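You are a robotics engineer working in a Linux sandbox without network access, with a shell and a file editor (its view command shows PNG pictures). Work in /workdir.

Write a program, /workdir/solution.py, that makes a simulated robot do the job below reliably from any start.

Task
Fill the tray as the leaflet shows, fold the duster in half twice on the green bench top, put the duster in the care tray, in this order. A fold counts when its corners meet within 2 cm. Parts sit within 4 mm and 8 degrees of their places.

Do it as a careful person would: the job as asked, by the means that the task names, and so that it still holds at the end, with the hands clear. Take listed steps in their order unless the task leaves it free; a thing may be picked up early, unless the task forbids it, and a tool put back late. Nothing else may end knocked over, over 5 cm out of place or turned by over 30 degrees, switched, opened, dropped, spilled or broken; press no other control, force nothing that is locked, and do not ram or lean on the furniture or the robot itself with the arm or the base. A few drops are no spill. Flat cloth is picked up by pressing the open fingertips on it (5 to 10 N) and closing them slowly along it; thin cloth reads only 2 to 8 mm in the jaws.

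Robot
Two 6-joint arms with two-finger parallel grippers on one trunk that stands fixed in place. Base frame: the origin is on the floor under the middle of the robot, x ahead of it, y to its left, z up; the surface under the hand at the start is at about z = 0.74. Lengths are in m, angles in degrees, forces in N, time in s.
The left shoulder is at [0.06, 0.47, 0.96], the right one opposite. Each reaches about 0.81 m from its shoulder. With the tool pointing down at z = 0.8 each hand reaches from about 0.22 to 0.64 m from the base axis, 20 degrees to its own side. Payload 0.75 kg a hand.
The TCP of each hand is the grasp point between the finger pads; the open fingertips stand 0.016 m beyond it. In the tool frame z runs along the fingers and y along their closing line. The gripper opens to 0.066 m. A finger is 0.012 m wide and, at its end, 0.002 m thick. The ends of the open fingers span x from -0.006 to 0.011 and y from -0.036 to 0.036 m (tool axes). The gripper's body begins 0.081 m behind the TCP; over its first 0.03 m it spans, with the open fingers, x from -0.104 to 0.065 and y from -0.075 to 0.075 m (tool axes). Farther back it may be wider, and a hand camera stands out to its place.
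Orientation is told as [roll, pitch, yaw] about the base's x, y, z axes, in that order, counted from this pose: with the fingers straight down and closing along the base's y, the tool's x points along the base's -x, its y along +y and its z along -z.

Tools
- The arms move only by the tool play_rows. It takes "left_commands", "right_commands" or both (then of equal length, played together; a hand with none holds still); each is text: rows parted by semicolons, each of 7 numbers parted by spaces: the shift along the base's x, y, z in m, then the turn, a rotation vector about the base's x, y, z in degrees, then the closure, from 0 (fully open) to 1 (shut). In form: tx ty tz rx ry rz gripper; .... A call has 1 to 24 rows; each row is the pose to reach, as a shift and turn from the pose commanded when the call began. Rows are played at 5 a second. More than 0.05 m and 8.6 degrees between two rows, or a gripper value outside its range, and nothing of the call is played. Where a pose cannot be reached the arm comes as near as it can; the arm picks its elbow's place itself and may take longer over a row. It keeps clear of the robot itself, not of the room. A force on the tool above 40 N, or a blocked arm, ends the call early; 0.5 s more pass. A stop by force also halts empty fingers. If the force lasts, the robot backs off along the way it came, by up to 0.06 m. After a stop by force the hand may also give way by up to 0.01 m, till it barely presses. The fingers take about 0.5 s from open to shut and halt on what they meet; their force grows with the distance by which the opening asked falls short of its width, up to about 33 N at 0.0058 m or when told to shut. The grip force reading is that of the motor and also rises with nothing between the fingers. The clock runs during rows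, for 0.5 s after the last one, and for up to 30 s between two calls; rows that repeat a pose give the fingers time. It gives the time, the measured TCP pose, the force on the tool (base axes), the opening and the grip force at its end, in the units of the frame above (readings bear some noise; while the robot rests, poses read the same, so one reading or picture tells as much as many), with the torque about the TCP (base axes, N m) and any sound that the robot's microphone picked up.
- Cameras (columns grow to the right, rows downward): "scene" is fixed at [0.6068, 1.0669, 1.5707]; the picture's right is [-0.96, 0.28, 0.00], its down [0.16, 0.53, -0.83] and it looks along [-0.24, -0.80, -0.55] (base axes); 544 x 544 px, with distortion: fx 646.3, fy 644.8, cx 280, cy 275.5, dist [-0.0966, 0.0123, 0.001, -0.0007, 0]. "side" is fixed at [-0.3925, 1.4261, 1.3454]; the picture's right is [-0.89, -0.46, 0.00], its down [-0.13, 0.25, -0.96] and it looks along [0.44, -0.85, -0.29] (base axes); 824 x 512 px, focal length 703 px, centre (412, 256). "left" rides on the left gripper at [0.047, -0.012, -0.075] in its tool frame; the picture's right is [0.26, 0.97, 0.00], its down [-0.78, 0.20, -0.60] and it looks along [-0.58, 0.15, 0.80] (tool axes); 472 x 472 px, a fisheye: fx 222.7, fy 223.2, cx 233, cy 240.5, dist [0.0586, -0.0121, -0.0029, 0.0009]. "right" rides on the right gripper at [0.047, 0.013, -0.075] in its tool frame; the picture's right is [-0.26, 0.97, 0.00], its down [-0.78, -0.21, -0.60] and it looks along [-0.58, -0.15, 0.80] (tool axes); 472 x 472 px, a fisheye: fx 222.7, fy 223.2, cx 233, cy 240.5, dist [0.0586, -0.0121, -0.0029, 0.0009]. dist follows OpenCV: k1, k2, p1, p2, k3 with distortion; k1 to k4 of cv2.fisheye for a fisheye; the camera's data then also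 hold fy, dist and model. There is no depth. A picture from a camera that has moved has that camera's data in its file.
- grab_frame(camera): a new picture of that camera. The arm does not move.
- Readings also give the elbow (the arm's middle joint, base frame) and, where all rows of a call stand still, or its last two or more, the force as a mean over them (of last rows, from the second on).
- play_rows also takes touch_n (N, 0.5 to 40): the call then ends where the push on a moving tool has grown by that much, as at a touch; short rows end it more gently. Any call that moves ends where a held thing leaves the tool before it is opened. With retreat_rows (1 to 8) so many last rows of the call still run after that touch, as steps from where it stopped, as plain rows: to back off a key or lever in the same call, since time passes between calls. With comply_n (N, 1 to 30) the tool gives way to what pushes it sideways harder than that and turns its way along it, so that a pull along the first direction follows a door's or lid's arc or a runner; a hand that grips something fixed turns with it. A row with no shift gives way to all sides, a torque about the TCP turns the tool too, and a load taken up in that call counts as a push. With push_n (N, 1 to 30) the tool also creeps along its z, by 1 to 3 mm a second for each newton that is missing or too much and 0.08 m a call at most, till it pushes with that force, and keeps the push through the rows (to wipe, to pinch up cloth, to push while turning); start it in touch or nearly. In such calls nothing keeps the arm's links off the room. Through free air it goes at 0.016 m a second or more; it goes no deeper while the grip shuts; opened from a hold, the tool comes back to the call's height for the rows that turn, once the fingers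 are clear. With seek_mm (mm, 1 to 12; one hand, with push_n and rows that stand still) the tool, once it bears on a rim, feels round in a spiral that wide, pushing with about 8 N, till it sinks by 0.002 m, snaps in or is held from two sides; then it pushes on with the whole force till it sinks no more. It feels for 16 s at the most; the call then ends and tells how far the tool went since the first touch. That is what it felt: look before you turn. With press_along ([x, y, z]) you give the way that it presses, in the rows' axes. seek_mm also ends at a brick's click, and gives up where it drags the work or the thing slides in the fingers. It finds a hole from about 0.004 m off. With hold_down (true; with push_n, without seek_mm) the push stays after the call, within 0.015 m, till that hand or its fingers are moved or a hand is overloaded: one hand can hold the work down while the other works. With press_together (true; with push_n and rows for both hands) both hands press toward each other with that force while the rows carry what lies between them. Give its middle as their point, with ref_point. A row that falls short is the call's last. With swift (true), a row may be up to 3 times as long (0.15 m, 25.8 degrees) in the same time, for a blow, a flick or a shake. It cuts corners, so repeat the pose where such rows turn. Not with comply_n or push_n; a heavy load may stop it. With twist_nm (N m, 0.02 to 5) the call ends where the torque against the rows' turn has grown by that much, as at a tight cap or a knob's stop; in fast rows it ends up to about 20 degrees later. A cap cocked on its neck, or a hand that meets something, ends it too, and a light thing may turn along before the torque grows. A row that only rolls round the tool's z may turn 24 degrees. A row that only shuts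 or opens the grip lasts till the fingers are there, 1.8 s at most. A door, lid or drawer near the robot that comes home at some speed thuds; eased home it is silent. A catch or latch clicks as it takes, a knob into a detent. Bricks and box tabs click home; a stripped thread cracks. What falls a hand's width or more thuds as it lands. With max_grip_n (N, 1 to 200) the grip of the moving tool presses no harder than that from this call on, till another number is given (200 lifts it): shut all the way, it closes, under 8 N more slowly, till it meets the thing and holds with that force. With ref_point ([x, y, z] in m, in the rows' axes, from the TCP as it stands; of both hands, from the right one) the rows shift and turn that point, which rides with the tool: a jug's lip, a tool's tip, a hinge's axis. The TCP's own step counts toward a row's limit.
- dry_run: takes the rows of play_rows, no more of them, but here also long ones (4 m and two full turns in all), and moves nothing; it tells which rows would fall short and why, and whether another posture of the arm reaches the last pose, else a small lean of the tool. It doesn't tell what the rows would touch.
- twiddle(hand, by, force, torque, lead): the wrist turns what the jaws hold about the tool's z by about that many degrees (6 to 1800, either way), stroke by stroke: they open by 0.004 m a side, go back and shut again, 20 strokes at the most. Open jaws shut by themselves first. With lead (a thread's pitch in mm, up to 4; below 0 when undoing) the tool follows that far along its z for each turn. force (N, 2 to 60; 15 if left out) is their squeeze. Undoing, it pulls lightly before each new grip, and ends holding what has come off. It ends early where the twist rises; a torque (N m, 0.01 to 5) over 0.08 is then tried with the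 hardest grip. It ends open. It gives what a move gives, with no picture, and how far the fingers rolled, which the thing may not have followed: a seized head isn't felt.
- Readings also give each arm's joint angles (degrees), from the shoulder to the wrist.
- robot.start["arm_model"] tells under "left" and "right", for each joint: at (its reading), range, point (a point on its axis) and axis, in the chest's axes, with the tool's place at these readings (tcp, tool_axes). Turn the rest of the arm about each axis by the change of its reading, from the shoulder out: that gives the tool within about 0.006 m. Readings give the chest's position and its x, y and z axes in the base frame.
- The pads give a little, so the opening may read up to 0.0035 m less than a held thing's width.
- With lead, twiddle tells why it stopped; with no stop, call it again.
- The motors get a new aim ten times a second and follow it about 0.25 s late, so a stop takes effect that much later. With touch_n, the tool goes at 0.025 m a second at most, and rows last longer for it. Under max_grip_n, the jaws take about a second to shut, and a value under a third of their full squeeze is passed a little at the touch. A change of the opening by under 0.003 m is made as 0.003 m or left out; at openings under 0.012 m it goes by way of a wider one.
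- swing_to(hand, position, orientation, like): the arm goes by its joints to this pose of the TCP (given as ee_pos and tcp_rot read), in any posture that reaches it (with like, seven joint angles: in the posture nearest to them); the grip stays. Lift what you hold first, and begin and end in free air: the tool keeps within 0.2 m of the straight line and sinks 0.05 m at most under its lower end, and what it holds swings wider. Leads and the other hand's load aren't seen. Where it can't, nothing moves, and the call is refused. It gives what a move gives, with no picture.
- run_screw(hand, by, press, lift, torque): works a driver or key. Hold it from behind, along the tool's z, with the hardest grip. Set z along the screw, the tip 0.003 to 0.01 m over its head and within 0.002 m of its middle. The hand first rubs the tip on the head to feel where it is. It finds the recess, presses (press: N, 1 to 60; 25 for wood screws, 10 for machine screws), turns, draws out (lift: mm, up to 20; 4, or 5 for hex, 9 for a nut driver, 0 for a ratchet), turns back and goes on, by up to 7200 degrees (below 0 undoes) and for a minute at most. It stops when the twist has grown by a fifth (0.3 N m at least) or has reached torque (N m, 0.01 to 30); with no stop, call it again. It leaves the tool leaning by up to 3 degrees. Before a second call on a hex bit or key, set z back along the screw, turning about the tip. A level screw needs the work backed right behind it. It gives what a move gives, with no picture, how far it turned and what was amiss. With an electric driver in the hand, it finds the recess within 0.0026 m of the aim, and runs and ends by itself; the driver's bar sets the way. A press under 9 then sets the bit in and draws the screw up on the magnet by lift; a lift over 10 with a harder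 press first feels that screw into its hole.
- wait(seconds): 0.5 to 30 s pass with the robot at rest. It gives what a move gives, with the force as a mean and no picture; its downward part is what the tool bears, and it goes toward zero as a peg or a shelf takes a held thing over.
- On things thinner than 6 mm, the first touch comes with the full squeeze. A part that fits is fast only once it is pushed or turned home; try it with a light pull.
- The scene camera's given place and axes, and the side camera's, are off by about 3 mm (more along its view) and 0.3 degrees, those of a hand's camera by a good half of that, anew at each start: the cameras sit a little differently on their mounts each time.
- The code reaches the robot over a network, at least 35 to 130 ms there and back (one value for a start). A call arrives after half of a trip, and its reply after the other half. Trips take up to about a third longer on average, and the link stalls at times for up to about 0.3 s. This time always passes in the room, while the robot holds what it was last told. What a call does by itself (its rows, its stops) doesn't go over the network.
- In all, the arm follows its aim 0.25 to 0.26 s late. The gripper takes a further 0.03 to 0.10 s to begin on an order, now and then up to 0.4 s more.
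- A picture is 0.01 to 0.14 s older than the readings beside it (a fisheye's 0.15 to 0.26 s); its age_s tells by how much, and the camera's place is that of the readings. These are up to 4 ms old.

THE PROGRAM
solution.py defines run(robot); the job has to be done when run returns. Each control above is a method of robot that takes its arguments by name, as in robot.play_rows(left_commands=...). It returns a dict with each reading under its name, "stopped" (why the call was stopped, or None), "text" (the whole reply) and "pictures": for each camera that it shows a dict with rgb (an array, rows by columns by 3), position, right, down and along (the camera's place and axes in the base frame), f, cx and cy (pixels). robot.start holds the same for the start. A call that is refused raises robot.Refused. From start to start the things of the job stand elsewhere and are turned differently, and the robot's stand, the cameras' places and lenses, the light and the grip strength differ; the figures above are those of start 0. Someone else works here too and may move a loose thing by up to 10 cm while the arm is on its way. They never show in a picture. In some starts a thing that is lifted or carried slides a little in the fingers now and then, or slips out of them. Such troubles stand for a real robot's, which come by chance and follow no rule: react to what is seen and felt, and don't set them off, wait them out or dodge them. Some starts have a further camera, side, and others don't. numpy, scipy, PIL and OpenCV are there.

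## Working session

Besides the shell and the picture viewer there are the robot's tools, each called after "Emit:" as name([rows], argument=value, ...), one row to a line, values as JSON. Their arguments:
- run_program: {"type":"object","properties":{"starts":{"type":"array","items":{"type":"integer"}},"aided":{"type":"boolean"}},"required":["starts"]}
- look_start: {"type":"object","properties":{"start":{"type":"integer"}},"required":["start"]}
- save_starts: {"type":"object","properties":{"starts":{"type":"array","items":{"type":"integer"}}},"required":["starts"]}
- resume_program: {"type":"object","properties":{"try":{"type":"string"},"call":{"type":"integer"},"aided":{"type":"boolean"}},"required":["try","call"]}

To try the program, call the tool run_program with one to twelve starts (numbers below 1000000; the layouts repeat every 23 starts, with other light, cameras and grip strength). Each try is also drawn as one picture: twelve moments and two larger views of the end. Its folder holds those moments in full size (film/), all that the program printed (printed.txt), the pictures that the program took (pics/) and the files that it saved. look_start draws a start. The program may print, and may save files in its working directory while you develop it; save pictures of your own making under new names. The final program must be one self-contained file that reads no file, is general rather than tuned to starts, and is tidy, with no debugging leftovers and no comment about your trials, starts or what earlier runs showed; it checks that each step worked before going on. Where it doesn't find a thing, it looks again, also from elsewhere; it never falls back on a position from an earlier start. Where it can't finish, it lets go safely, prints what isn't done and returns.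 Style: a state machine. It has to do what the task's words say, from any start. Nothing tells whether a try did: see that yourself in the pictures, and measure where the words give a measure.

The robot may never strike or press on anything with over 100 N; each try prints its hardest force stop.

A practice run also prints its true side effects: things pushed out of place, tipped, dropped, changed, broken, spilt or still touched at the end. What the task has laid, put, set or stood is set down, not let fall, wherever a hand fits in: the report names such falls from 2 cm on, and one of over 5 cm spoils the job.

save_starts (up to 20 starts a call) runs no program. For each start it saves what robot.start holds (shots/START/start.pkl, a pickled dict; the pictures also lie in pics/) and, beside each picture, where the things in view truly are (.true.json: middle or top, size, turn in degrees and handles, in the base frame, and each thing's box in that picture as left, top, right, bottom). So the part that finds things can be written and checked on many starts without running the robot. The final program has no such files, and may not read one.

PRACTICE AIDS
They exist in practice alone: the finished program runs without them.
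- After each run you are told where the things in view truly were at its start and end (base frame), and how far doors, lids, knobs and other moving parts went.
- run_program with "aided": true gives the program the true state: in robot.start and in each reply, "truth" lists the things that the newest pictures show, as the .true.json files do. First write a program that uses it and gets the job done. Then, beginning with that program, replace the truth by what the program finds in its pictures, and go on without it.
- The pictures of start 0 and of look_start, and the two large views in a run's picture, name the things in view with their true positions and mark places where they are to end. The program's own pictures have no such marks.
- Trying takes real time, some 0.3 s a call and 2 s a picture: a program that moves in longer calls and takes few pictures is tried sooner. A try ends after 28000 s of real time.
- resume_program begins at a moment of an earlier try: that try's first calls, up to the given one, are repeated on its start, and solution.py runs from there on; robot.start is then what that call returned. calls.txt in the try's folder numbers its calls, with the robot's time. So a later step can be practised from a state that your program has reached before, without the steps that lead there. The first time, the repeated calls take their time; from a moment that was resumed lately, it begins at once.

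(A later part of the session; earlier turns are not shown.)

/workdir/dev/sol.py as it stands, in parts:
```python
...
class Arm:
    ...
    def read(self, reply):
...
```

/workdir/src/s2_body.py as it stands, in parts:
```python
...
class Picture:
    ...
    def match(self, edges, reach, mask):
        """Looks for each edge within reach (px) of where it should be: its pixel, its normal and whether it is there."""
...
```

```bash
cd /workdir; cat src/s2_body.py
```

```text
# ---------------------------------------------------------------- pictures

def sample(image, pixels):
    if not pixels.size:
        return np.zeros(pixels.shape[:-1] + image.shape[2:], image.dtype)
    flat = np.asarray(pixels, np.float32).reshape(len(pixels), -1, 2)
    return cv2.remap(image, flat, None, cv2.INTER_LINEAR).reshape(pixels.shape[:-1] + image.shape[2:])


class Fit:
    """A thing's pose as a picture shows it. root and rest are the picture's evidence: |root @ step - rest| is least."""

    def __init__(self, shape, frame, root, rest, found, share):
        self.shape, self.frame, self.root, self.rest, self.found, self.share = shape, frame, root, rest, found, share
        self.rate = 0.0

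    @property
    def pos(self):
        return self.frame[:3, 3]

    def good(self, share=0.55, found=20):
        return self.share >= share and self.found >= found


class Picture:
    """A fisheye picture of a hand camera. Its frame has x to the right, y down and z along the view."""

    def __init__(self, shot, arm):
        self.rgb = shot["rgb"].astype(np.float32)
        self.focal = np.array([shot["f"], shot["fy"]])
        self.middle = np.array([shot["cx"], shot["cy"]])
        self.bend = np.array(shot["dist"], float)
        axes = Rotation.from_matrix(np.array([shot["right"], shot["down"], shot["along"]]).T).as_matrix()
        self.mount = shifted(inverse(arm.reading) @ pose(shot["position"], axes), arm.camera_shift)
        self.arm, self.reading, self.joints, self.width = arm, arm.reading, arm.joints, arm.width
        self.place(arm.pose)
        self.tones = self.colour_tones()
        self.maps = {}
        self.open = np.zeros(self.rgb.shape[:2], np.uint8)
        cv2.circle(self.open, tuple(self.middle.astype(int)), int(1.15 * self.focal[0]), 1, -1)
        self.open[int(0.88 * len(self.open)):] = self.open[:3] = self.open[:, :3] = self.open[:, -3:] = 0
        self.whole = self.open.copy()
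        fingers = Fingers(self.width)
        for points in fingers.both(fingers.WEDGE) + fingers.both(fingers.KNUCKLE):
            self.hide(apply(self.hand, points))
        self.clear = self.open.copy()

    def colour_tones(self):
        logs = np.log(cv2.GaussianBlur(self.rgb, (0, 0), 0.8) + 8)
        tones = np.dstack([logs[..., 0] - logs[..., 1], logs[..., 2] - logs[..., 1], logs[..., 1]])
        few = tones[::4, ::4].reshape(-1, 3)
        green = few[(few[:, 0] < -0.1) & (few[:, 1] < 0.03) & (few[:, 1] > -0.35) & (few[:, 2] > 4.2)]
        if len(green) > 1500 or (self.arm.bench_tone is None and len(green)):
            self.arm.bench_tone = np.r_[np.median(green[:, :2], axis=0), np.percentile(green[:, 2], 70)].astype(np.float32)
        return tones if self.arm.bench_tone is None else tones - self.arm.bench_tone

    def like(self, colour):
        if colour not in self.maps:
            self.maps[colour] = likeness(self.tones, colour)
        return self.maps[colour]

    def place(self, hand):
        """Takes the picture as made with the TCP at this pose."""
        self.hand = hand
        self.frame = hand @ self.mount
        self.pos = self.frame[:3, 3]

    def stretch(self, angle):
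        return np.polyval(np.r_[self.bend[::-1], 1.0], angle * angle)

    def pixels(self, points):
        q = (np.asarray(points) - self.pos) @ self.frame[:3, :3]
        side = np.hypot(q[..., 0], q[..., 1]) + 1e-12
        angle = np.minimum(np.arctan2(side, q[..., 2]), 1.6)
        return q[..., :2] * (angle * self.stretch(angle) / side)[..., None] * self.focal + self.middle

    def rays(self, pixels):
        m = (np.asarray(pixels, float) - self.middle) / self.focal
        angle = radius = np.linalg.norm(m, axis=-1) + 1e-12
        for _ in range(5):
            angle = radius / self.stretch(angle)
        q = np.concatenate([m * (np.sin(angle) / radius)[..., None], np.cos(angle)[..., None]], axis=-1)
        return q @ self.frame[:3, :3].T

    def ground(self, pixels, height=0.0):
        """Where these pixels' rays are so high above the bench."""
        rays = self.rays(pixels)
        return self.pos + rays * ((BENCH_Z + height - self.pos[2]) / np.minimum(rays[..., 2], -0.05))[..., None]

    def hide(self, points):
        """Leaves out of account what the convex hull of these points covers."""
        way = unit(points - self.pos)
        view = unit(way.mean(axis=0))
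        side = unit(np.cross(view, self.frame[:3, 0] + [0, 0, 0.1]))
        flat = way @ np.array([side, np.cross(view, side)]).T / np.maximum(way @ view, 0.05)[:, None]
        hull = points[cv2.convexHull(flat.astype(np.float32), returnPoints=False)[:, 0]]
        outline = hull[:, None] + (np.roll(hull, -1, axis=0) - hull)[:, None] * np.linspace(0, 1, 8)[:, None]
        outline = [self.pixels(outline.reshape(-1, 3)).round().astype(np.int32)]
        cv2.fillPoly(self.open, outline, 0)
        cv2.polylines(self.open, outline, True, 0, 5)

    def sees(self, points):
        return sample(self.open, self.pixels(np.atleast_2d(points))) > 0

    def match(self, edges, reach, mask):
        """Looks for each edge within reach (px) of where it should be: its pixel, its normal and whether it is there."""
        pixels = self.pixels(edges.points)
        tangent = unit(self.pixels(edges.points + 1e-4 * edges.tangents) - pixels)
        normal = tangent[:, ::-1] * [1, -1]
        normal *= np.sign(((self.pixels(edges.points + 1e-4 * edges.across) - pixels) * normal).sum(1))[:, None]
        steps = np.arange(-reach - 3.5, reach + 3.6, 0.5)
        line = pixels[:, None] + steps[:, None] * normal[:, None]
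        profile = sum(sample(self.rgb, line + side * tangent[:, None]) for side in (-1, 0, 1)) / 3
        change = np.linalg.norm(profile[:, 7:-3] - profile[:, 3:-7], axis=2)
        tones, clear, steps = sample(self.tones, line), sample(mask, line) > 0, steps[5:-5]
        before, after = tones[:, :-10], tones[:, 10:]
        known = (edges.after != ANY)[:, None]
        fitting = likeness(before, edges.before[:, None]) * np.where(
            known, likeness(after, edges.after[:, None]), 1 - 0.8 * likeness(after, edges.before[:, None]))
        peak = (change >= np.roll(change, 1, axis=1)) & (change >= np.roll(change, -1, axis=1))
        score = np.minimum(change, 20 + 0.2 * change) * (0.15 + fitting) * peak * clear[:, 5:-5] * np.exp(-0.5 * (steps / reach) ** 2)
        best = score[:, 2:-2].argmax(axis=1) + 2
        rows, near = np.arange(len(best))[:, None], best[:, None] + np.arange(-2, 3)
        weight = change[rows, near] - change[rows, near].min(axis=1, keepdims=True) + 1e-6
        shift = (weight * steps[near]).sum(axis=1) / weight.sum(axis=1)
        return pixels + shift[:, None] * normal, normal, score[rows[:, 0], best] > 3.5

    def fit(self, shape, guess, spread, reaches=(4, 3, 2), mask=None):
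        """Lays the shape's edges on the picture's. spread: how far off the guess may be, in its own axes."""
        mask = self.open if mask is None else mask
        frame, spread = guess, np.array(spread, float)
        prior = np.kron(np.eye(2), guess[:3, :3].T) / spread[:, None]
        for reach in reaches:
            edges = shape.edges(apply(inverse(frame), self.pos))
            edges = edges.only(sample(mask, self.pixels(apply(frame, edges.points))) > 0)
            if len(edges.points) < 10:
                break
            targets, normals, there = self.match(edges.moved(frame), reach, mask)
            if there.sum() < 8:
                break
            own, targets, normals = edges.points[there], targets[there], normals[there]
            for _ in range(3):
                points = apply(frame, own)
                moved = self.pixels(points + 1e-5 * np.vstack([np.zeros(3), np.eye(3)])[:, None])
                miss = ((targets - moved[0]) * normals).sum(axis=1)
                slope = ((moved[1:] - moved[0]) * normals).sum(axis=2).T / 1e-5
                slope = np.hstack([slope, np.radians(np.cross(points - frame[:3, 3], slope))])
                weight = 1 / np.sqrt(1 + (3 * miss / reach) ** 2) / (0.12 * np.sqrt(len(miss)))
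                step = np.linalg.lstsq(np.vstack([slope * weight[:, None], prior]),
                                       np.r_[miss * weight, prior @ offset(frame, guess)], rcond=None)[0]
                frame, miss = nudged(frame, step), miss - slope @ step
        else:
            basis, root = np.linalg.qr(slope * weight[:, None])
            found = int((np.abs(miss) < 1.0).sum())
            return Fit(shape, frame, root, basis.T @ (miss * weight), found, found / len(there))
        return Fit(shape, guess, np.zeros((6, 6)), np.zeros(6), 0, 0.0)

    def camera_shift(self):
        """How far the camera sits off its stated place, as the open fingers show it; None if they don't."""
        fit = self.fit(Fingers(self.width), self.hand, [0.003] * 3 + [0.01] * 3, (10, 6, 3, 2), self.whole)
        return self.arm.camera_shift - apply(inverse(self.hand), fit.pos) if fit.good(0.75) else None

    def rate(self, shape, frame, shifts, margin, ground="bench"):
        """How well the colours on both sides of its edges suit the shape at each of these shifts."""
        edges = shape.edges(apply(inverse(frame), self.pos)).moved(frame)
        edges = edges.only(slice(None, None, len(edges.points) // 60 + 1))
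        across = unit(np.cross(edges.tangents, edges.points - self.pos))
        across *= margin * np.sign((across * edges.across).sum(axis=1))[:, None]
        first, second = (self.pixels(edges.points + side * across + shifts[:, None]) for side in (-1, 1))
        before, after = sample(self.tones, first), sample(self.tones, second)
        beyond = np.maximum(likeness(after, COLOUR[ground]) * (shape is not BENCH), 0.5 - 0.5 * likeness(after, edges.before))
        suits = likeness(before, edges.before) * np.where(edges.after == ANY, beyond, likeness(after, edges.after))
        clear = (sample(self.open, first) > 0) & (sample(self.open, second) > 0)
        return (suits * clear).sum(axis=1) / (0.75 * clear.sum(axis=1) + 0.25 * len(across))

    def fit_part(self, part, guess, slack, ground="bench"):
        fit = self.fit(part, guess, slack)
        fit.rate = self.rate(part, fit.frame, np.zeros((1, 3)), max(0.0015, 2 * dist(fit.pos, self.pos) / self.focal[0]), ground)[0]
        return fit

    def search(self, part, stances, where, slack, ground="bench"):
        """All parts of a kind that the picture shows, best first.

        stances: the poses to try, at x = y = 0; where: tells for points on the bench whether to look there."""
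        rows, columns = np.nonzero(((self.like(part.key_colour) > 0.4) & (self.open > 0))[::2, ::2])
        candidates = []
        for stance in stances:
            key = apply(stance, UP * part.key_height)
            seeds = self.ground(np.c_[columns, rows] * 2, key[2] - BENCH_Z)[:, :2] - key[:2]
            seeds = seeds[where(seeds)]
            tiles = np.floor(seeds / 0.05)
            for tile in np.unique(tiles, axis=0):
                some = seeds[(tiles == tile).all(axis=1)]
                low, high = some.min(axis=0) - 0.008, some.max(axis=0) + 0.008
                frame = shifted(stance, np.r_[(low + high) / 2, 0])
                margin = max(0.002, 2 * dist(frame[:3, 3], self.pos) / self.focal[0])
                grid = np.stack(np.meshgrid(*(np.arange(-h, h, margin) for h in (high - low) / 2), [0.0]), axis=-1).reshape(-1, 3)
                rates = self.rate(part, frame, grid, margin, ground)
                candidates.append((rates.max(), shifted(frame, grid[rates.argmax()])))
        fits = []
        for rate, frame in sorted(candidates, key=lambda c: -c[0])[:8]:
            middle = apply(frame, UP * part.height / 2)
            if rate > 0.7 * part.least and all(dist(middle, apply(f.frame, UP * part.height / 2)) > 1.8 * part.radius for f in fits):
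                fit = self.fit_part(part, frame, slack, ground)
                if fit.good(0.45) and fit.rate > part.least:
                    fits.append(fit)
        return sorted(fits, key=lambda f: -f.rate * f.share)

    def scan(self, shape, frames, reach, step):
        """The best rated pose of a large shape, among these frames shifted by up to reach in x and y."""
        grid = np.stack(np.meshgrid(*(np.arange(-r, r + 1e-6, step) for r in reach), [0.0]), axis=-1).reshape(-1, 3)
        rates = np.array([self.rate(shape, frame, grid, step) for frame in frames])
        which, where = np.unravel_index(rates.argmax(), rates.shape)
        return shifted(frames[which], grid[where])

    def fit_tray(self, guess):
        """The tray, if it is at the guess or was only pushed a little."""
        fit = self.fit(TRAY, guess, [0.005, 0.005, 0.0015, 0.5, 0.5, 2], (8, 5, 3, 2))
        if not fit.good(0.75, 35):
            rough = self.scan(TRAY, [nudged(guess, np.r_[np.zeros(5), yaw]) for yaw in (-3, 0, 3)], (0.024, 0.024), 0.003)
            fit = self.fit(TRAY, rough, [0.005, 0.005, 0.003, 1, 1, 2], (8, 5, 3, 2))
        return fit if fit.good(0.7, 35) else None

    def find_tray(self):
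        rows, columns = np.nonzero(((self.like(COLOUR["wood"]) > 0.5) & (self.open > 0))[::4, ::4])
        spots = self.ground(np.c_[columns, rows] * 4, 0.01)
        spots = spots[(spots[:, 0] > 0.25) & (spots[:, 0] < 0.62) & (np.abs(spots[:, 1] - self.pos[1]) < 0.4)]
        if len(spots) < 60:
            return None
        frames = [pose(at(np.median(spots, axis=0)), turn(UP * yaw)) for yaw in range(-24, 25, 6)]
        rough = self.scan(TRAY, frames, (0.14, 0.14), 0.014)
        rough = self.scan(TRAY, [nudged(rough, np.r_[np.zeros(5), yaw]) for yaw in (-4, -2, 0, 2, 4)], (0.018, 0.018), 0.006)
        fit = self.fit(TRAY, rough, [0.01, 0.01, 0.01, 4, 4, 3], (10, 8, 6, 4, 3, 2))
        return fit if fit.good(0.6, 50) else None

    def find_bench_edge(self):
        """The x of the bench's front edge, abreast of the camera; None if it doesn't show."""
        frames = [pose(at((0.25, self.pos[1])), turn(UP * yaw)) for yaw in range(-12, 13, 2)]
        fit = self.fit(BENCH, self.scan(BENCH, frames, (0.12, 0), 0.005), [0.01, 1e-4, 1e-4, 0.01, 0.01, 3], (6, 4, 2))
        return fit.pos[0] if fit.good(0.6, 30) else None


# ---------------------------------------------------------------- calibration

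class Mark:
    """A thing at rest on the bench."""

    def __init__(self, shape, frame):
        self.shape = shape
        self.frame = pose(at(frame[:3, 3]), turn(UP * heading(frame[:3, 0])))
        self.first = self.frame
        self.quality = 0.0

    @property
    def pos(self):
        return self.frame[:3, 3]


class Atlas:
    """Fits the arms' models and the things' places together, so that all pictures of resting things agree."""

    JITTER = np.array([0.0007] * 3 + [0.15] * 3)     # what the arms' models leave unexplained
    GATE = 30

    def __init__(self, arms):
        self.arms = arms
        self.terms = len(Arm.SPREAD)
        self.marks, self.views = [], []
        self.doubt = np.diag(np.tile(Arm.SPREAD, 2) ** 2)

    def hand(self, view):
        correction, slope = view["arm"].correction(view["joints"])
        return correction @ view["reading"], slope

    def evidence(self, view, sightings):
        """For each sighting: its misses, and their slopes by all unknowns and by the hand's pose."""
        hand, by_terms = self.hand(view)
        camera = hand @ view["mount"]
        first = self.terms * self.arms.index(view["arm"])
        for mark, seen, root, rest in sightings:
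            seen, root = camera @ seen, root @ np.kron(np.eye(2), camera[:3, :3].T)
            by_hand = -root.copy()
            by_hand[:, 3:] -= root[:, :3] @ np.radians(np.cross(np.eye(3), seen[:3, 3] - hand[:3, 3])).T
            slope = np.zeros((6, len(self.doubt)))
            slope[:, first:first + self.terms] = by_hand @ by_terms
            place = 2 * self.terms + 3 * self.marks.index(mark)
            slope[:, place:place + 3] = root[:, [0, 1, 5]]
            yield root @ offset(seen, mark.frame) - rest, slope, by_hand * self.JITTER

    def solve(self, rounds):
        for _ in range(rounds):
            loose = [[0.1, 0.1, 0.01 if isinstance(mark.shape, Round) else 10] for mark in self.marks]
            spread = np.concatenate([Arm.SPREAD] * 2 + loose)
            state = np.concatenate([arm.errors for arm in self.arms] + [offset(m.first, m.frame)[[0, 1, 5]] for m in self.marks])
            normal, pull = np.diag(1 / spread ** 2), -state / spread ** 2
            for view in self.views:
                if view["sightings"]:
                    miss, slope, jitter = (np.concatenate(c) for c in zip(*self.evidence(view, view["sightings"])))
                    weight = np.linalg.inv(np.diag(np.repeat(view["distrust"], 6)) + jitter @ jitter.T)
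                    normal, pull = normal + slope.T @ weight @ slope, pull - slope.T @ weight @ miss
                    view["last"] = miss, slope, weight
            self.doubt = np.linalg.inv(normal)
            step = self.doubt @ pull
            for view in self.views:
                if view["sightings"]:
                    miss, slope, weight = view["last"]
                    left = (weight @ (miss + slope @ step)).reshape(-1, 6) * np.array(view["distrust"])[:, None]
                    view["distrust"] = list(1 + (left ** 2).sum(axis=1) / 6)
            for i, arm in enumerate(self.arms):
                arm.errors = arm.errors + step[i * self.terms:(i + 1) * self.terms]
            for mark, (x, y, yaw) in zip(self.marks, step[2 * self.terms:].reshape(-1, 3)):
                mark.frame = nudged(mark.frame, np.array([x, y, 0, 0, 0, yaw]))

    def surprise(self, view, sighting):
        miss, slope, jitter = next(self.evidence(view, [sighting]))
        return miss @ np.linalg.solve(np.eye(6) + jitter @ jitter.T + slope @ self.doubt @ slope.T, miss)

    def add(self, picture, fits, known):
        """Takes in a picture's fits and gives the mark of each: one of the known ones, or a new one.

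        The picture and the fits are moved to where the models now put them."""
        view = dict(arm=picture.arm, joints=picture.joints, reading=picture.reading, mount=picture.mount, sightings=[], distrust=[])
        self.views.append(view)
        to_camera, axes = inverse(picture.frame), np.kron(np.eye(2), picture.frame[:3, :3])
        marks = {}
        for batch in ([f for f in fits if f.shape is not STICK], [f for f in fits if f.shape is STICK]):
            for fit in batch:
                seen = (to_camera @ fit.frame, fit.root @ axes, fit.rest)
                rated = [(self.surprise(view, (m, *seen)), m) for m in known if m.shape is fit.shape and m not in marks.values()]
                surprise, mark = min(rated, key=lambda r: r[0], default=(np.inf, None))
                if surprise > self.GATE:
                    mark = Mark(fit.shape, self.hand(view)[0] @ picture.mount @ seen[0])
                    self.marks.append(mark)
                    self.doubt = np.pad(self.doubt, (0, 3))
                mark.quality, marks[fit] = max(mark.quality, fit.rate * fit.share), mark
                view["sightings"].append((mark, *seen))
                view["distrust"].append(1.0)
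            if batch:
                self.solve(3 if len(self.views) < 12 else 1)
        picture.place(self.hand(view)[0])
        for fit in fits:
            fit.frame = picture.frame @ to_camera @ fit.frame
        return [marks[fit] for fit in fits]


# ---------------------------------------------------------------- motion

class Body:
    """Moves both arms. All poses are true ones, as far as the arms' models know them."""

    def __init__(self, robot):
        self.robot, self.clock = robot, 0.0
        self.left, self.right = Arm("left", robot.start), Arm("right", robot.start)
        self.arms = (self.left, self.right)

    def call(self, control, **arguments):
        try:
            reply = getattr(self.robot, control)(**arguments)
        except self.robot.Refused as refusal:
            raise Setback(f"{control} was refused: {refusal}")
        if "left_ee_pos" in reply:
            self.clock = reply["clock"]
            for arm in self.arms:
                arm.read(reply)
        return reply

    def picture(self, arm):
        return Picture(self.call("grab_frame", camera=arm.side)["pictures"][arm.side], arm)

    def play(self, paths, step=0.048, swing=8.3, rest=0, **options):
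        """Takes each arm through its (read pose, opening) pairs, all in step; tells why they ended early, if they did."""
        legs = {arm: [(arm.reading, arm.aim_width)] + [(arm.eased(frame), width) for frame, width in path] for arm, path in paths.items()}
        rows = {arm: [] for arm in paths}
        for i in range(len(next(iter(paths.values())))):
            steps = {arm: offset(legs[arm][i][0], legs[arm][i + 1][0]) for arm in paths}
            count = int(max(max(dist(s[:3], 0) / step, dist(s[3:], 0) / swing) for s in steps.values())) + 1
            for arm in paths:
                (frame, width), last_width = legs[arm][i], legs[arm][i + 1][1]
                rows[arm] += [(nudged(frame, share * steps[arm]), width + share * (last_width - width)) for share in np.arange(1, count + 1) / count]
        return self.send({arm: steps + steps[-1:] * rest for arm, steps in rows.items()}, options)

    def send(self, rows, options):
        origin = {arm: arm.reading for arm in rows}
        for first in range(0, len(next(iter(rows.values()))), 24):
            commands = {}
            for arm, steps in rows.items():
                steps = steps[first:first + 24]
                numbers = [np.r_[offset(origin[arm], frame), np.clip(1 - width / FULL_OPEN, 0, 1)] for frame, width in steps]
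                commands[arm.side + "_commands"] = ";".join(" ".join(f"{x:.5f}" for x in row) for row in numbers)
                origin[arm], arm.aim_width = steps[-1]
            reply = self.call("play_rows", **commands, **options)
            short = [f"{key}: {why}" for key, why in reply.items() if "out of reach" in key]
            if reply["stopped"] or short:
                return reply["stopped"] or short[0]
        return None

    def move(self, paths, step=0.04, swing=8.0, **options):
        """Takes each arm through its waypoints. A waypoint is a pose, or a pose and an opening."""
        legs = {arm: [] for arm in paths}
        for arm, waypoints in paths.items():
            joints, width = arm.joints, arm.aim_width
            for waypoint in waypoints:
                target, width = waypoint if isinstance(waypoint, tuple) else (waypoint, width)
                frame, joints = arm.as_read(target, joints)
                legs[arm].append((frame, width))
        return self.play(legs, step, swing, **options)

    def go(self, paths, **options):
        """A move that has to come to its end."""
        stop = self.move(paths, **options)
        if stop:
            raise Setback(stop)

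    def shift(self, steps, **options):
        """Plays steps as they are, counted from the present command."""
        return self.play({arm: [(nudged(arm.reading, np.r_[step, 0, 0, 0][:6]), arm.aim_width) for step in rows]
                          for arm, rows in steps.items()}, **options)

    def grip(self, widths, rest=1, **options):
        return self.play({arm: [(arm.reading, width)] * (1 + rest) for arm, width in widths.items()}, **options)

    def travel(self, arm, target, width=FULL_OPEN, level=0.145):
        """Takes an empty hand up, across and down."""
        self.go({arm: [raised(arm.pose, level), (raised(target, level), width), target]}, rest=1)

    def park(self, arm):
        """Takes a hand out of the other one's way."""
        side = np.sign(arm.shoulder[1])
        place = tool(at((0.33, 0.47 * side), 0.24))
        if dist(arm.pos, place[:3, 3]) > 0.05:
            self.travel(arm, place)

    def other(self, arm):
        return self.left if arm is self.right else self.right

    def can_reach(self, arm, target):
        step = offset(arm.reading, arm.as_read(target, arm.joints)[0])
        row = " ".join(f"{x:.5f}" for x in np.r_[step, 1 - arm.aim_width / FULL_OPEN])
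        return "every row is in reach" in self.call("dry_run", **{arm.side + "_commands": row})

    def come_down(self, arm, target, within=0.0008, tries=6):
        """Comes to the target from above, and again till it is hit.

        Friction leaves the same rest each time if every joint comes from the same side."""
        out = along(arm.azimuth(arm.pos))
        aside = np.r_[0.006 * out + 0.006 * np.cross(UP, out), -2.5 * out + 3 * UP]
        for attempt in range(tries):
            miss = offset(arm.pose, target)
            if attempt and dist(miss[:2], 0) < within + 0.0001 * attempt and abs(miss[2]) < 0.0025:
                break
            miss = offset(arm.reading, arm.as_read(target, arm.joints)[0]) * (0.8 if attempt > 1 else 1)
            course = [(0.6, 0.024), (1, 0.036), (1, 0.036), (0.6, 0.03), (0.25, 0.024), (0, 0.018), (0, 0.012), (0, 0.008), (0, 0.004), (0, 0)]
            first = max(1, int(np.ceil(max(dist(miss[:3], 0) / 0.02, dist(miss[3:], 0) / 4))))
            rows = [np.r_[0, 0, rise, 0, 0, 0] + aside * share + miss for share, rise in course]
            stop = self.shift({arm: [rows[0] * (i + 1) / first for i in range(first)] + rows[1:]})
            if stop:
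                raise Setback(stop)
```

```bash
cd /workdir/dev; cat ev.py cx.py cy.py e34.py e36.py build.sh use.sh
```

```text
"""runs the real program, with a log (log.txt) of states and stops"""
import sol, traceback
from sol import *
from harness import *
np.set_printoptions(precision=1,suppress=True,linewidth=200)
K=np.r_[[1e3]*3,1,1,1]
LOG=None
def log(*a): print('%d %.0f'%(REC.n,REC.clock),*a,file=LOG,flush=True)
def spy(cls,name,say):
    f=getattr(cls,name)
    def g(self,*a,**k):
        r=f(self,*a,**k); t=say(self,r,*a,**k)
        if t: log('  ',name,t)
        return r
    setattr(cls,name,g)
def prepare(robot):
    global LOG,REC
    LOG=open('log.txt','w'); REC=Rec(robot); job=Job(REC)
    def hook(n,k,r):
        if r.get('stopped'): log('     stop',r['stopped'][:110])
        if 'seek_mm' in k: log('     seek',[v for q,v in r.items() if 'went' in q])
    REC.hook=hook
    job.handlers0=dict(job.handlers)
    for s,h in list(job.handlers.items()):
        def g(s=s,h=h):
            log(s.name)
            try: return getattr(h.__self__,h.__name__)() if hasattr(h,'__self__') else h()
            except Setback as e: log('SETBACK',str(e)[:150]); raise
            except Exception as e: log('CRASH',traceback.format_exc()); raise
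        g.__self__=h.__self__; job.handlers[s]=g
    spy(Body,'come_down',lambda s,r,arm,T,**k:str(offset(T,arm.pose)*K))
    spy(Site,'see_load',lambda s,r,p:str(offset(tool([0,0,0]),inverse(s.load.frame))*K))
    spy(Filling,'choose',lambda s,r:r is State.PICK and '%s %s %s yaw %.0f lean %.0f %s'%(s.part.name,s.arm.side,s.mark.pos[:2]*1000,heading(s.grasp[:3,1])-90,180-tilt(s.grasp),s.direct))
    spy(Filling,'survey',lambda s,r:' '.join('%s%s%.2f'%(m.shape.name[:2],m.pos[:2]*1000,m.quality) for m in s.site.parts+[s.site.tray]))
    def rel(s,r,width):
        return None
    f0=Body.shift
    def shift(self,steps,**o):
        r=f0(self,steps,**o); st=job.site
        if 'touch_n' in o and st.load and st.tray_seen is not None: log('   in pocket',apply(inverse(st.tray_seen@TRAY.seat(st.steps[0])),st.load.pose[:3,3])*1000)
        return r
    Body.shift=shift
    spy(Filling,'is_seated',lambda s,r,*a:str(r))
    return job
def run(robot):
    job=prepare(robot); job.run(); log('END',job.site.filled,time.process_time())
"""cloth experiments: survey, parts cleared away with the truth"""
import ev, traceback
from ev import *
from data import NAME
def corners():
    d=ev.REC.thing('duster'); return np.array(d[0]['own_corners']) if d else None
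def dus(tag,job=None,cam=None):
    if cam: job.body.call('grab_frame',camera=cam)
    d=ev.REC.thing('duster')
    log('  TRUE',tag,d and (' '.join('(%d %d %d)'%tuple(x) for x in corners()*1000),d[0]['lies_open'],d[0]['top_z']))
def clear(job):
    b=job.body
    for rnd in range(3):
        job.body.call('grab_frame',camera='scene')
        T=[t for t in (ev.REC.start['truth'] if rnd==0 else [])+ev.REC.truth if t['name'] in NAME and abs(t['centre'][1])<0.45+0.2*(rnd==0) and t['centre'][2]>0.73]; P=[]
        for t in T[::-1]:
            if all(dist(t['centre'],u['centre'])>0.01 for u in P): P.append(t)
        for k,t in enumerate(sorted(P,key=lambda t:-t['foot_top_z'][1])):
            p=at(t['centre'],NAME[t['name']].grip-0.005 if t['foot_top_z'][1]-t['foot_top_z'][0]>0.9*NAME[t['name']].height else 0.017); arm=b.left if p[1]>-0.03 else b.right; b.park(b.other(arm)); s=np.sign(arm.shoulder[1])
            h=job.folding.leaning(arm,p,arm.azimuth(p)+45*rnd*(-1)**rnd*0.7)
            b.move({arm:[raised(arm.pose,0.14),(raised(h,0.13),FULL_OPEN),h]},step=0.049,rest=1); b.grip({arm:0})
            b.move({arm:[raised(h,0.15),tool([0.3+0.05*k,0.75*s,0.88]),tool([0.3+0.05*k,0.75*s,0.8])]},step=0.049); b.grip({arm:FULL_OPEN},rest=0)
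    job.site.parts=[]
def begin(robot):
    job=prepare(robot); job.handlers[State.SURVEY](); clear(job); log('place',job.folding.place*1000)
    def say(s,o,*a):
        c,st=o.quad(); dus('look')
        return 'area %.2f stray %.0f quad %s'%(o.area/SIDE**2,st*1000,(c[:,:2]*1000).ravel())
    spy(Folding,'look',say)
    spy(Folding,'pinch',lambda s,r,arm,*a,**k:'%s %.1f'%(arm.side,arm.width*1000))
    spy(Folding,'spread',lambda s,r:' '.join('%s%s'%(a.side,h[:2,3]*1000) for a,h in s.grasps.items()))
    return job
def flatten(job,n=14):
    state=State.SPREAD
    for _ in range(n):
        try: state=job.handlers[state]()
        except Setback as e:
            job.folding.release(job.body.arms); state=State.SPREAD
        if state is State.FOLD: return True
def crumple(job):
    f=job.folding; b=job.body; r=f.random; o=f.outline
    for _ in range(200):
        p=at(o.middle[:2]+r.uniform(-0.12,0.12,2)); h=f.level(b.left,p,r.uniform(0,180))
        if o.covers(p) and h is not None: break
    f.grasps={b.left:h}
    try:
        f.take(); q=at((r.uniform(0.38,0.5),r.uniform(0.0,0.25)))
        b.move({b.left:[f.leaning(b.left,x,0) for x in (p+UP*0.3,q+UP*0.33,q+UP*0.12)]})
    except Setback: pass
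    f.release([b.left]); o.middle=q
def run(robot):
    job=begin(robot); job.folding.random=np.random.default_rng(int(abs(robot.start['left_ee_pos'][0])*1e4))
    for k in range(2):
        log('FLAT',flatten(job))
        if k==0: crumple(job)
"""the real program with a log of the cloth steps"""
from cx import *
import pickle,os
def gaps(c): 
    if c is None: return '-'
    return ' '.join('%d%d:%.0f'%(i,j,dist(c[i],c[j])*1e3) for i in range(4) for j in range(i) if dist(c[i],c[j])<0.1)
def spies(job):
    f=job.folding; L,R=job.body.arms
    def say(s,o,*a):
        dus('look')
        return 'area %.2f stray %.0f fit %.0f sides %s diag %s front %.0f quad %s GAPS %s'%(o.area/SIDE**2,o.stray*1000,1000*o.misfit(SIDE/max(s.folds,1),SIDE/(2 if s.folds else 1)),(o.sides*1e3).round(),(o.diagonals*1e3).round(),s.front*1e3,(o.corners[:,:2]*1000).round().ravel(),gaps(corners()))
    spy(Folding,'look',say)
    def pin(s,r,hands,*a,**k):
        dus('pinched',job,'scene')
        return ' '.join('%s %.1f %s'%(x.side,x.width*1000,(fingertips(x)*1e3).round()) for x in hands)+' GAPS '+gaps(corners())
    spy(Handling,'pinch',pin)
    def st(s,r,most):
        dus('hanging',job,'scene'); return 'span %.0f of %.0f pull %.1f widths %.1f %.1f GAPS %s'%(r*1e3,most*1e3,(R.force-L.force)[1],L.width*1e3,R.width*1e3,gaps(corners()))
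    spy(Handling,'stretch',st)
    spy(Folding,'choose_pair',lambda s,r,t:r and 'most %.0f %s'%(s.plan[1]*1e3,'back' if s.plan[2] else 'forth'))
    spy(Handling,'stroke',lambda s,r,arms,opening,*a:opening==0 and ' '.join('%.1f'%(x.width*1e3) for x in arms))
    spy(Handling,'draw_apart',lambda s,r,h,l:'%.0f'%(l*1e3))
    spy(Outline,'gape',lambda s,r,fa:'%.1f'%(r*1e3))
    def conf(s,r): dus('end',job,'scene'); return '%s GAPS '%r.name+gaps(corners())
    spy(Folding,'confirm',conf)
    p0=Handling.press
    def press(s,hands,*a):
        log('   press',*['%s%.0f/%.0f'%((apply(h,FINGERTIPS[:3,3])[:2]*1e3).round(),heading(h[:3,1])-90,180-tilt(h)) for h in hands.values()]); return p0(s,hands,*a)
    Handling.press=press
    r0=Handling.release
    def release(s,arms,*a):
        if len(arms)==2: dus('placed',job,'scene'); log('   tips',*[(fingertips(x)*1e3).round() for x in arms],'GAPS',gaps(corners()))
        return r0(s,arms,*a)
    Handling.release=release
END=[9999]
def go(job,state,n=40,until=()):
    for _ in range(n):
        try: state=job.handlers[state]()
        except Setback as e: state=State.REGROUP if hasattr(job.filling,state.name.lower()) else State.RECOVER
        if state is State.DONE or state in until or (ev.REC.clock>END[0] and state in(State.SPREAD,State.PEEL)): break
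    log('END',state); return state
def save(job):
    pickle.dump({a.side:(a.errors,a.camera_shift) for a in job.body.arms},open('cal.pkl','wb')); pickle.dump(job.site.tray.frame,open('tray.pkl','wb')); pickle.dump(job.folding.edges,open('edge.pkl','wb'))
def run(robot):
    job=prepare(robot); spies(job); state=go(job,State.SURVEY,50,[State.SPREAD]); save(job); log('FILLED',job.site.filled)
    if state is State.SPREAD:
        state=go(job,state,30,[State.STOW,State.PEEL])
        if state in (State.STOW,State.PEEL): go(job,State.PEEL,30,[State.PEEL])
from cy import *
def run(robot):
    job=prepare(robot); spies(job); job.handlers[State.SURVEY](); clear(job); f=job.folding; b=job.body; f.find_front(); save(job); log('front',f.edges); END[0]=900
    rnd=np.random.default_rng(int(abs(robot.start['left_ee_pos'][0])*1e5))
    f0=Folding.fold
    def fold(s):
        if s.folds:
            Folding.FOLDS[1]=((0.014,0.016),(22,36),[10,18][rnd.integers(2)]); log('   variant',Folding.FOLDS[1])
        return f0(s)
    fold.__name__='fold'; Folding.fold=fold
    def pic(s,r,*a,**k):
        if f.folds: b.call('grab_frame',camera='left'); log('   pic')
    spy(Handling,'stretch',pic); spy(Handling,'pinch',pic)
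    spy(Outline,'stack',lambda s,r,fa:'corner %s step %s breadth %.0f'%((r[0][:2]*1e3).round(),(r[1][:2]*1e3).round(),r[2]*1e3))
    state=State.SPREAD
    while ev.REC.clock<END[0]:
        state=go(job,state,60,[State.STOW])
        if state is State.STOW: log('ACCEPT'); state=State.PEEL
"""the whole job with a log; on odd starts parts are dropped on purpose"""
from cy import *
N=int(os.path.basename(os.getcwd()).split('start')[1])
def drops(job,plan):
    c0=Filling.carry; count={}
    def carry(s,frames,**o):
        load=s.site.load; step=s.site.steps[0]; near=s.site.from_tray(frames[-1][None,:2,3])[0]<0
        for d in plan:
            if d[0]==step and (d[1]=='tray')==near and dist(frames[-1][:2,3],load.pose[:2,3])>0.04:
                plan.remove(d); log('DROP',d)
                a=load.arm; end=load.hand_for(frames[-1]); start=load.hand_for(frames[0]) if len(frames)>1 else a.pose
                mid=nudged(start,offset(start,end)*d[2]); w=load.width+0.012
                s.body.move({a:[start,mid,(nudged(mid,offset(start,end)*0.02),w),(end,w),(end,0)]},step=0.03,rest=3)
                break
        return c0(s,frames,**o)
    Filling.carry=carry
def run(robot):
    job=prepare(robot); spies(job)
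    spy(Site,'find_fallen',lambda s,r,p,part:r is not None and '%s heading %.0f tilt %.0f'%(apply(r,UP*part.height/2)*1e3,heading(r[:3,2]),tilt(r)))
    spy(Filling,'seize',lambda s,r,g,f,w,c:'%s yaw %.0f lean %.0f width %.1f'%(s.arm.side,heading(g[:3,1])-90,180-tilt(g),s.arm.width*1e3))
    spy(Filling,'free_spot',lambda s,r:'%s tilt %.0f'%(r[:3,3]*1e3,tilt(r)))
    spy(Filling,'inspect',lambda s,r:save(job))
    plans={1:[(3,'bench',0.5)],3:[(3,'tray',0.9),(4,'bench',0.3)],5:[(1,'bench',0.5)],7:[(1,'tray',0.8),(4,'tray',0.7)],9:[(0,'tray',0.8),(2,'tray',0.9),(4,'bench',0.6)],11:[(3,'bench',0.2),(4,'tray',0.95)]}
    drops(job,plans.get(N%12,[]))
    Job.PATIENCE=float(open('/workdir/dev/patience').read()); job.run(); log('END',job.site.filled,time.process_time())
#!/bin/sh
cd /workdir/src; cat $(LC_ALL=C ls s*.py) > /workdir/dev/sol.py
#!/bin/sh
printf "import sys\nsys.path.insert(0,'/workdir/dev')\nfrom $1 import run\n" > /workdir/solution.py
```

```bash
cd /workdir; ls runs | awk -F_ '{print $1}' | sort | uniq -c | tail -30 | tr '\n' ';'; echo; cat > dev/f2.py <<'E'
import sys,glob,re
for run in sys.argv[1:]:
  for d in sorted(glob.glob('/workdir/runs/%s_*'%run)):
    try: L=open(d+'/log.txt').read().split('\n')
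    except: continue
    i=0
    while i<len(L):
        if L[i].endswith(' FOLD'):
            j=i+1
            while j<len(L) and not re.match(r'\d+ \d+ (REVIEW|RECOVER)',L[j]): j+=1
            seg=L[i:j]; prev=[l for l in L[:i] if ' look ' in l][-1]
            if float(prev.split('area ')[1].split()[0])<0.7:
                k=j
                while k<len(L) and ' look ' not in L[k]: k+=1
                g=lambda l:l.split('GAPS')[-1].strip()
                out=[d[-11:].replace('start',''),L[i].split()[0],'pre',g(prev)]
                for l in seg:
                    if ' stroke ' in l: out.append('['+l.split('stroke ')[1]+']')
                    if 'variant' in l: out.append(l.split('variant')[1].replace(' ',''))
                    if ' pinch ' in l: out.append('P '+' '.join(re.findall(r'(?:left|right) ([\d.]+)',l))+' '+g(l))
                    if ' stretch ' in l: out.append('| H '+g(l))
                    if 'SETBACK' in l: out.append('SB')
                if k<len(L):
                    v=[int(x) for x in re.findall(r':(\d+)',g(L[k]))]
                    out.append('| END max %s'%(max(v) if len(v)==6 else 'xx'))
                print(' '.join(out))
            i=j
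        else: i+=1
E
python dev/f2.py 078 079 080 081 082 083 084
```

```text
      1 055;      1 056;      1 057;      1 058;      1 059;      1 060;      1 061;      1 062;      1 063;      1 064;      1 065;      1 066;     12 067;     12 068;      1 069;      1 070;      1 071;      1 072;      1 073;      1 074;      1 075;      1 076;      1 077;      1 078;     12 079;     12 080;      1 081;      1 082;      1 083;     12 084;
/079_1 274 pre 10:5 32:4 [2.3 2.3] P 2.3 2.3 10:16 32:5 | H 10:19 20:16 21:19 30:20 31:34 32:21 | END max xx
079_12 210 pre 21:7 30:8 [5.9 2.4] [2.7 2.7] P 2.7 2.4 21:7 30:10 | H 10:22 20:42 21:21 30:13 31:23 32:42 | END max xx
079_16 267 pre 21:13 30:31 [7.4 2.4] [2.6 7.0] [7.0 6.7] P 2.4 2.4 21:16 30:28 | H 10:44 20:39 21:18 30:29 31:38 32:32 | END max xx
079_18 269 pre 21:4 30:8 [2.5 2.9] P 2.5 2.9 21:12 30:6 | H 10:15 20:30 21:20 30:11 31:5 32:22 | END max xx
079_21 199 pre 21:23 30:6 [6.4 2.5] [6.0 2.5] [2.8 2.3] P 2.8 2.3 21:17 30:6 | H 10:51 20:45 21:24 30:28 31:25 32:25 | END max xx
079_22 231 pre 21:7 30:13 SB | END max xx
079_22 239 pre 21:7 30:13 SB | END max xx
079_22 247 pre 21:7 30:13 SB | END max xx
079_22 255 pre 21:7 30:13 SB | END max xx
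079_22 263 pre 21:7 30:13 SB | END max xx
079_22 271 pre 21:7 30:13 SB | END max xx
079_22 279 pre 21:7 30:13 SB | END max xx
079_22 287 pre 21:7 30:13 SB | END max xx
079_22 295 pre 21:7 30:13 SB | END max xx
079_22 303 pre 21:7 30:13 SB | END max xx
079_22 311 pre 21:7 30:13 SB | END max xx
079_22 319 pre 21:7 30:13 SB | END max xx
079_22 327 pre 21:7 30:13 SB | END max xx
079_22 335 pre 21:7 30:13 SB | END max xx
079_22 343 pre 21:7 30:13 SB | END max xx
079_22 351 pre 21:7 30:13 SB | END max xx
079_22 359 pre 21:7 30:13 SB | END max xx
079_22 367 pre 21:7 30:13 SB | END max xx
079_22 375 pre 21:7 30:13 SB | END max xx
079_22 383 pre 21:7 30:13 SB | END max xx
079_22 391 pre 21:7 30:13 SB | END max xx
079_22 399 pre 21:7 30:13 SB | END max xx
079_22 407 pre 21:7 30:13 SB | END max xx
079_22 415 pre 21:7 30:13 SB | END max xx
079_22 423 pre 21:7 30:13 SB | END max xx
079_22 431 pre 21:7 30:13 SB | END max xx
079_22 439 pre 21:7 30:13 SB | END max xx
079_22 447 pre 21:7 30:13 SB | END max xx
079_22 455 pre 21:7 30:13 SB | END max xx
079_22 463 pre 21:7 30:13 SB | END max xx
079_22 471 pre 21:7 30:13 SB | END max xx
079_22 479 pre 21:7 30:13 SB | END max xx
079_22 487 pre 21:7 30:13 SB | END max xx
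079_22 495 pre 21:7 30:13 SB | END max xx
079_22 503 pre 21:7 30:13 SB | END max xx
079_22 511 pre 21:7 30:13 SB | END max xx
079_22 519 pre 21:7 30:13 SB | END max xx
079_22 527 pre 21:7 30:13 SB | END max xx
079_22 535 pre 21:7 30:13 SB | END max xx
079_22 543 pre 21:7 30:13 SB | END max xx
079_22 551 pre 21:7 30:13 SB | END max xx
079_22 559 pre 21:7 30:13 SB | END max xx
079_22 567 pre 21:7 30:13 SB | END max xx
079_22 575 pre 21:7 30:13 SB | END max xx
079_22 583 pre 21:7 30:13 SB | END max xx
079_22 591 pre 21:7 30:13 SB | END max xx
079_22 599 pre 21:7 30:13 SB | END max xx
079_22 607 pre 21:7 30:13 SB | END max xx
079_22 615 pre 21:7 30:13 SB | END max xx
079_22 623 pre 21:7 30:13 SB | END max xx
079_22 631 pre 21:7 30:13 SB | END max xx
079_22 639 pre 21:7 30:13 SB | END max xx
079_22 647 pre 21:7 30:13 SB
/079_6 235 pre 10:5 32:4 [2.5 2.5] P 2.5 2.5 10:5 32:7 | H 10:2 20:16 21:15 30:13 31:13 32:16 | END max xx
/079_7 220 pre 10:2 32:1 [2.5 3.6] P 2.5 3.4 10:3 32:2 | H 10:5 20:11 21:11 30:13 31:15 32:6 | END max xx
/080_1 215 pre 21:9 30:9 ((0.014,0.016),(22,36),18) [3.1 6.2] [3.1 2.9] P 3.1 2.6 21:11 30:9 | H 10:22 20:21 21:11 30:11 31:14 32:10 | END max xx
/080_1 455 pre 10:2 32:3 ((0.014,0.016),(22,36),10) [2.9 2.6] P 2.9 2.6 10:6 32:3 | H 10:20 20:29 21:26 30:16 31:10 32:18 | END max xx
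080_12 272 pre 21:4 30:9 ((0.014,0.016),(22,36),18) [3.0 6.5] [6.2 6.2] [3.0 2.7] P 3.0 2.4 21:3 30:9 | H 10:43 20:31 21:14 30:17 31:28 32:16 | END max xx
080_18 442 pre 21:3 30:12 ((0.014,0.016),(22,36),10) [2.9 2.7] P 2.9 2.7 21:11 30:11 | H 10:39 20:45 21:15 30:38 31:29 32:33 | END max xx
/080_2 354 pre 21:9 30:4 ((0.014,0.016),(22,36),18) [10.3 6.2] [9.5 2.7] [9.7 3.0] P 3.2 3.0 21:16 30:3 | H 10:14 20:30 21:23 30:2 31:12 32:29 | END max xx
080_22 290 pre 21:2 30:10 ((0.014,0.016),(22,36),18) [11.0 6.5] [10.7 6.5] [10.5 7.0] P 8.8 6.5 21:3 30:8 | H 10:45 20:51 21:8 30:37 31:17 32:24 | END max xx
080_22 551 pre 21:3 30:17 ((0.014,0.016),(22,36),18) [8.8 2.5] [2.7 2.5] P 2.7 2.5 21:6 30:16 | H 10:8 20:6 21:7 30:35 31:41 32:41 | END max xx
/080_5 198 pre 21:1 30:5 ((0.014,0.016),(22,36),18) [2.4 7.7] [2.4 6.6] [2.4 5.9] P 2.4 2.4 21:1 30:3 | H 10:26 20:25 21:11 30:4 31:24 32:22 | END max xx
/080_5 461 pre 21:4 30:15 ((0.014,0.016),(22,36),18) [6.6 2.4] [3.2 2.4] P 3.2 2.4 21:3 30:15 | H 10:39 20:41 21:9 30:18 31:51 32:55 | END max xx
/080_6 173 pre 21:9 30:2 ((0.014,0.016),(22,36),18) [7.3 2.5] [9.5 8.5] [3.2 2.5] P 3.2 2.5 21:5 30:3 | H 10:20 20:18 21:5 30:15 31:13 32:13 | END max xx
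084_24 446 pre 10:4 32:2 [3.7 6.2] P 3.2 2.8 10:2 32:6 | H 10:6 20:24 21:25 30:20 31:21 32:4 | END max xx
084_25 458 pre 10:5 32:5 [7.0 6.3] P 2.7 2.5 10:14 32:3 | H 10:30 20:40 21:22 30:23 31:9 32:25 | END max xx
084_28 415 pre 10:5 32:2 [7.3 7.7] [2.9 2.2] P 2.6 2.2 10:11 32:7 | H 10:30 20:31 21:28 30:28 31:20 32:9 | END max xx
084_30 555 pre 21:7 30:8 [2.2 8.7] P 2.2 2.8 21:8 30:7 | H 10:43 20:42 21:8 30:25 31:32 32:35 | END max xx
084_35 608 pre 21:7 30:5 [1.9 6.7] P 1.5 2.2 21:9 30:7 | H 10:51 20:44 21:13 30:17 31:51 32:45 | END max xx
```

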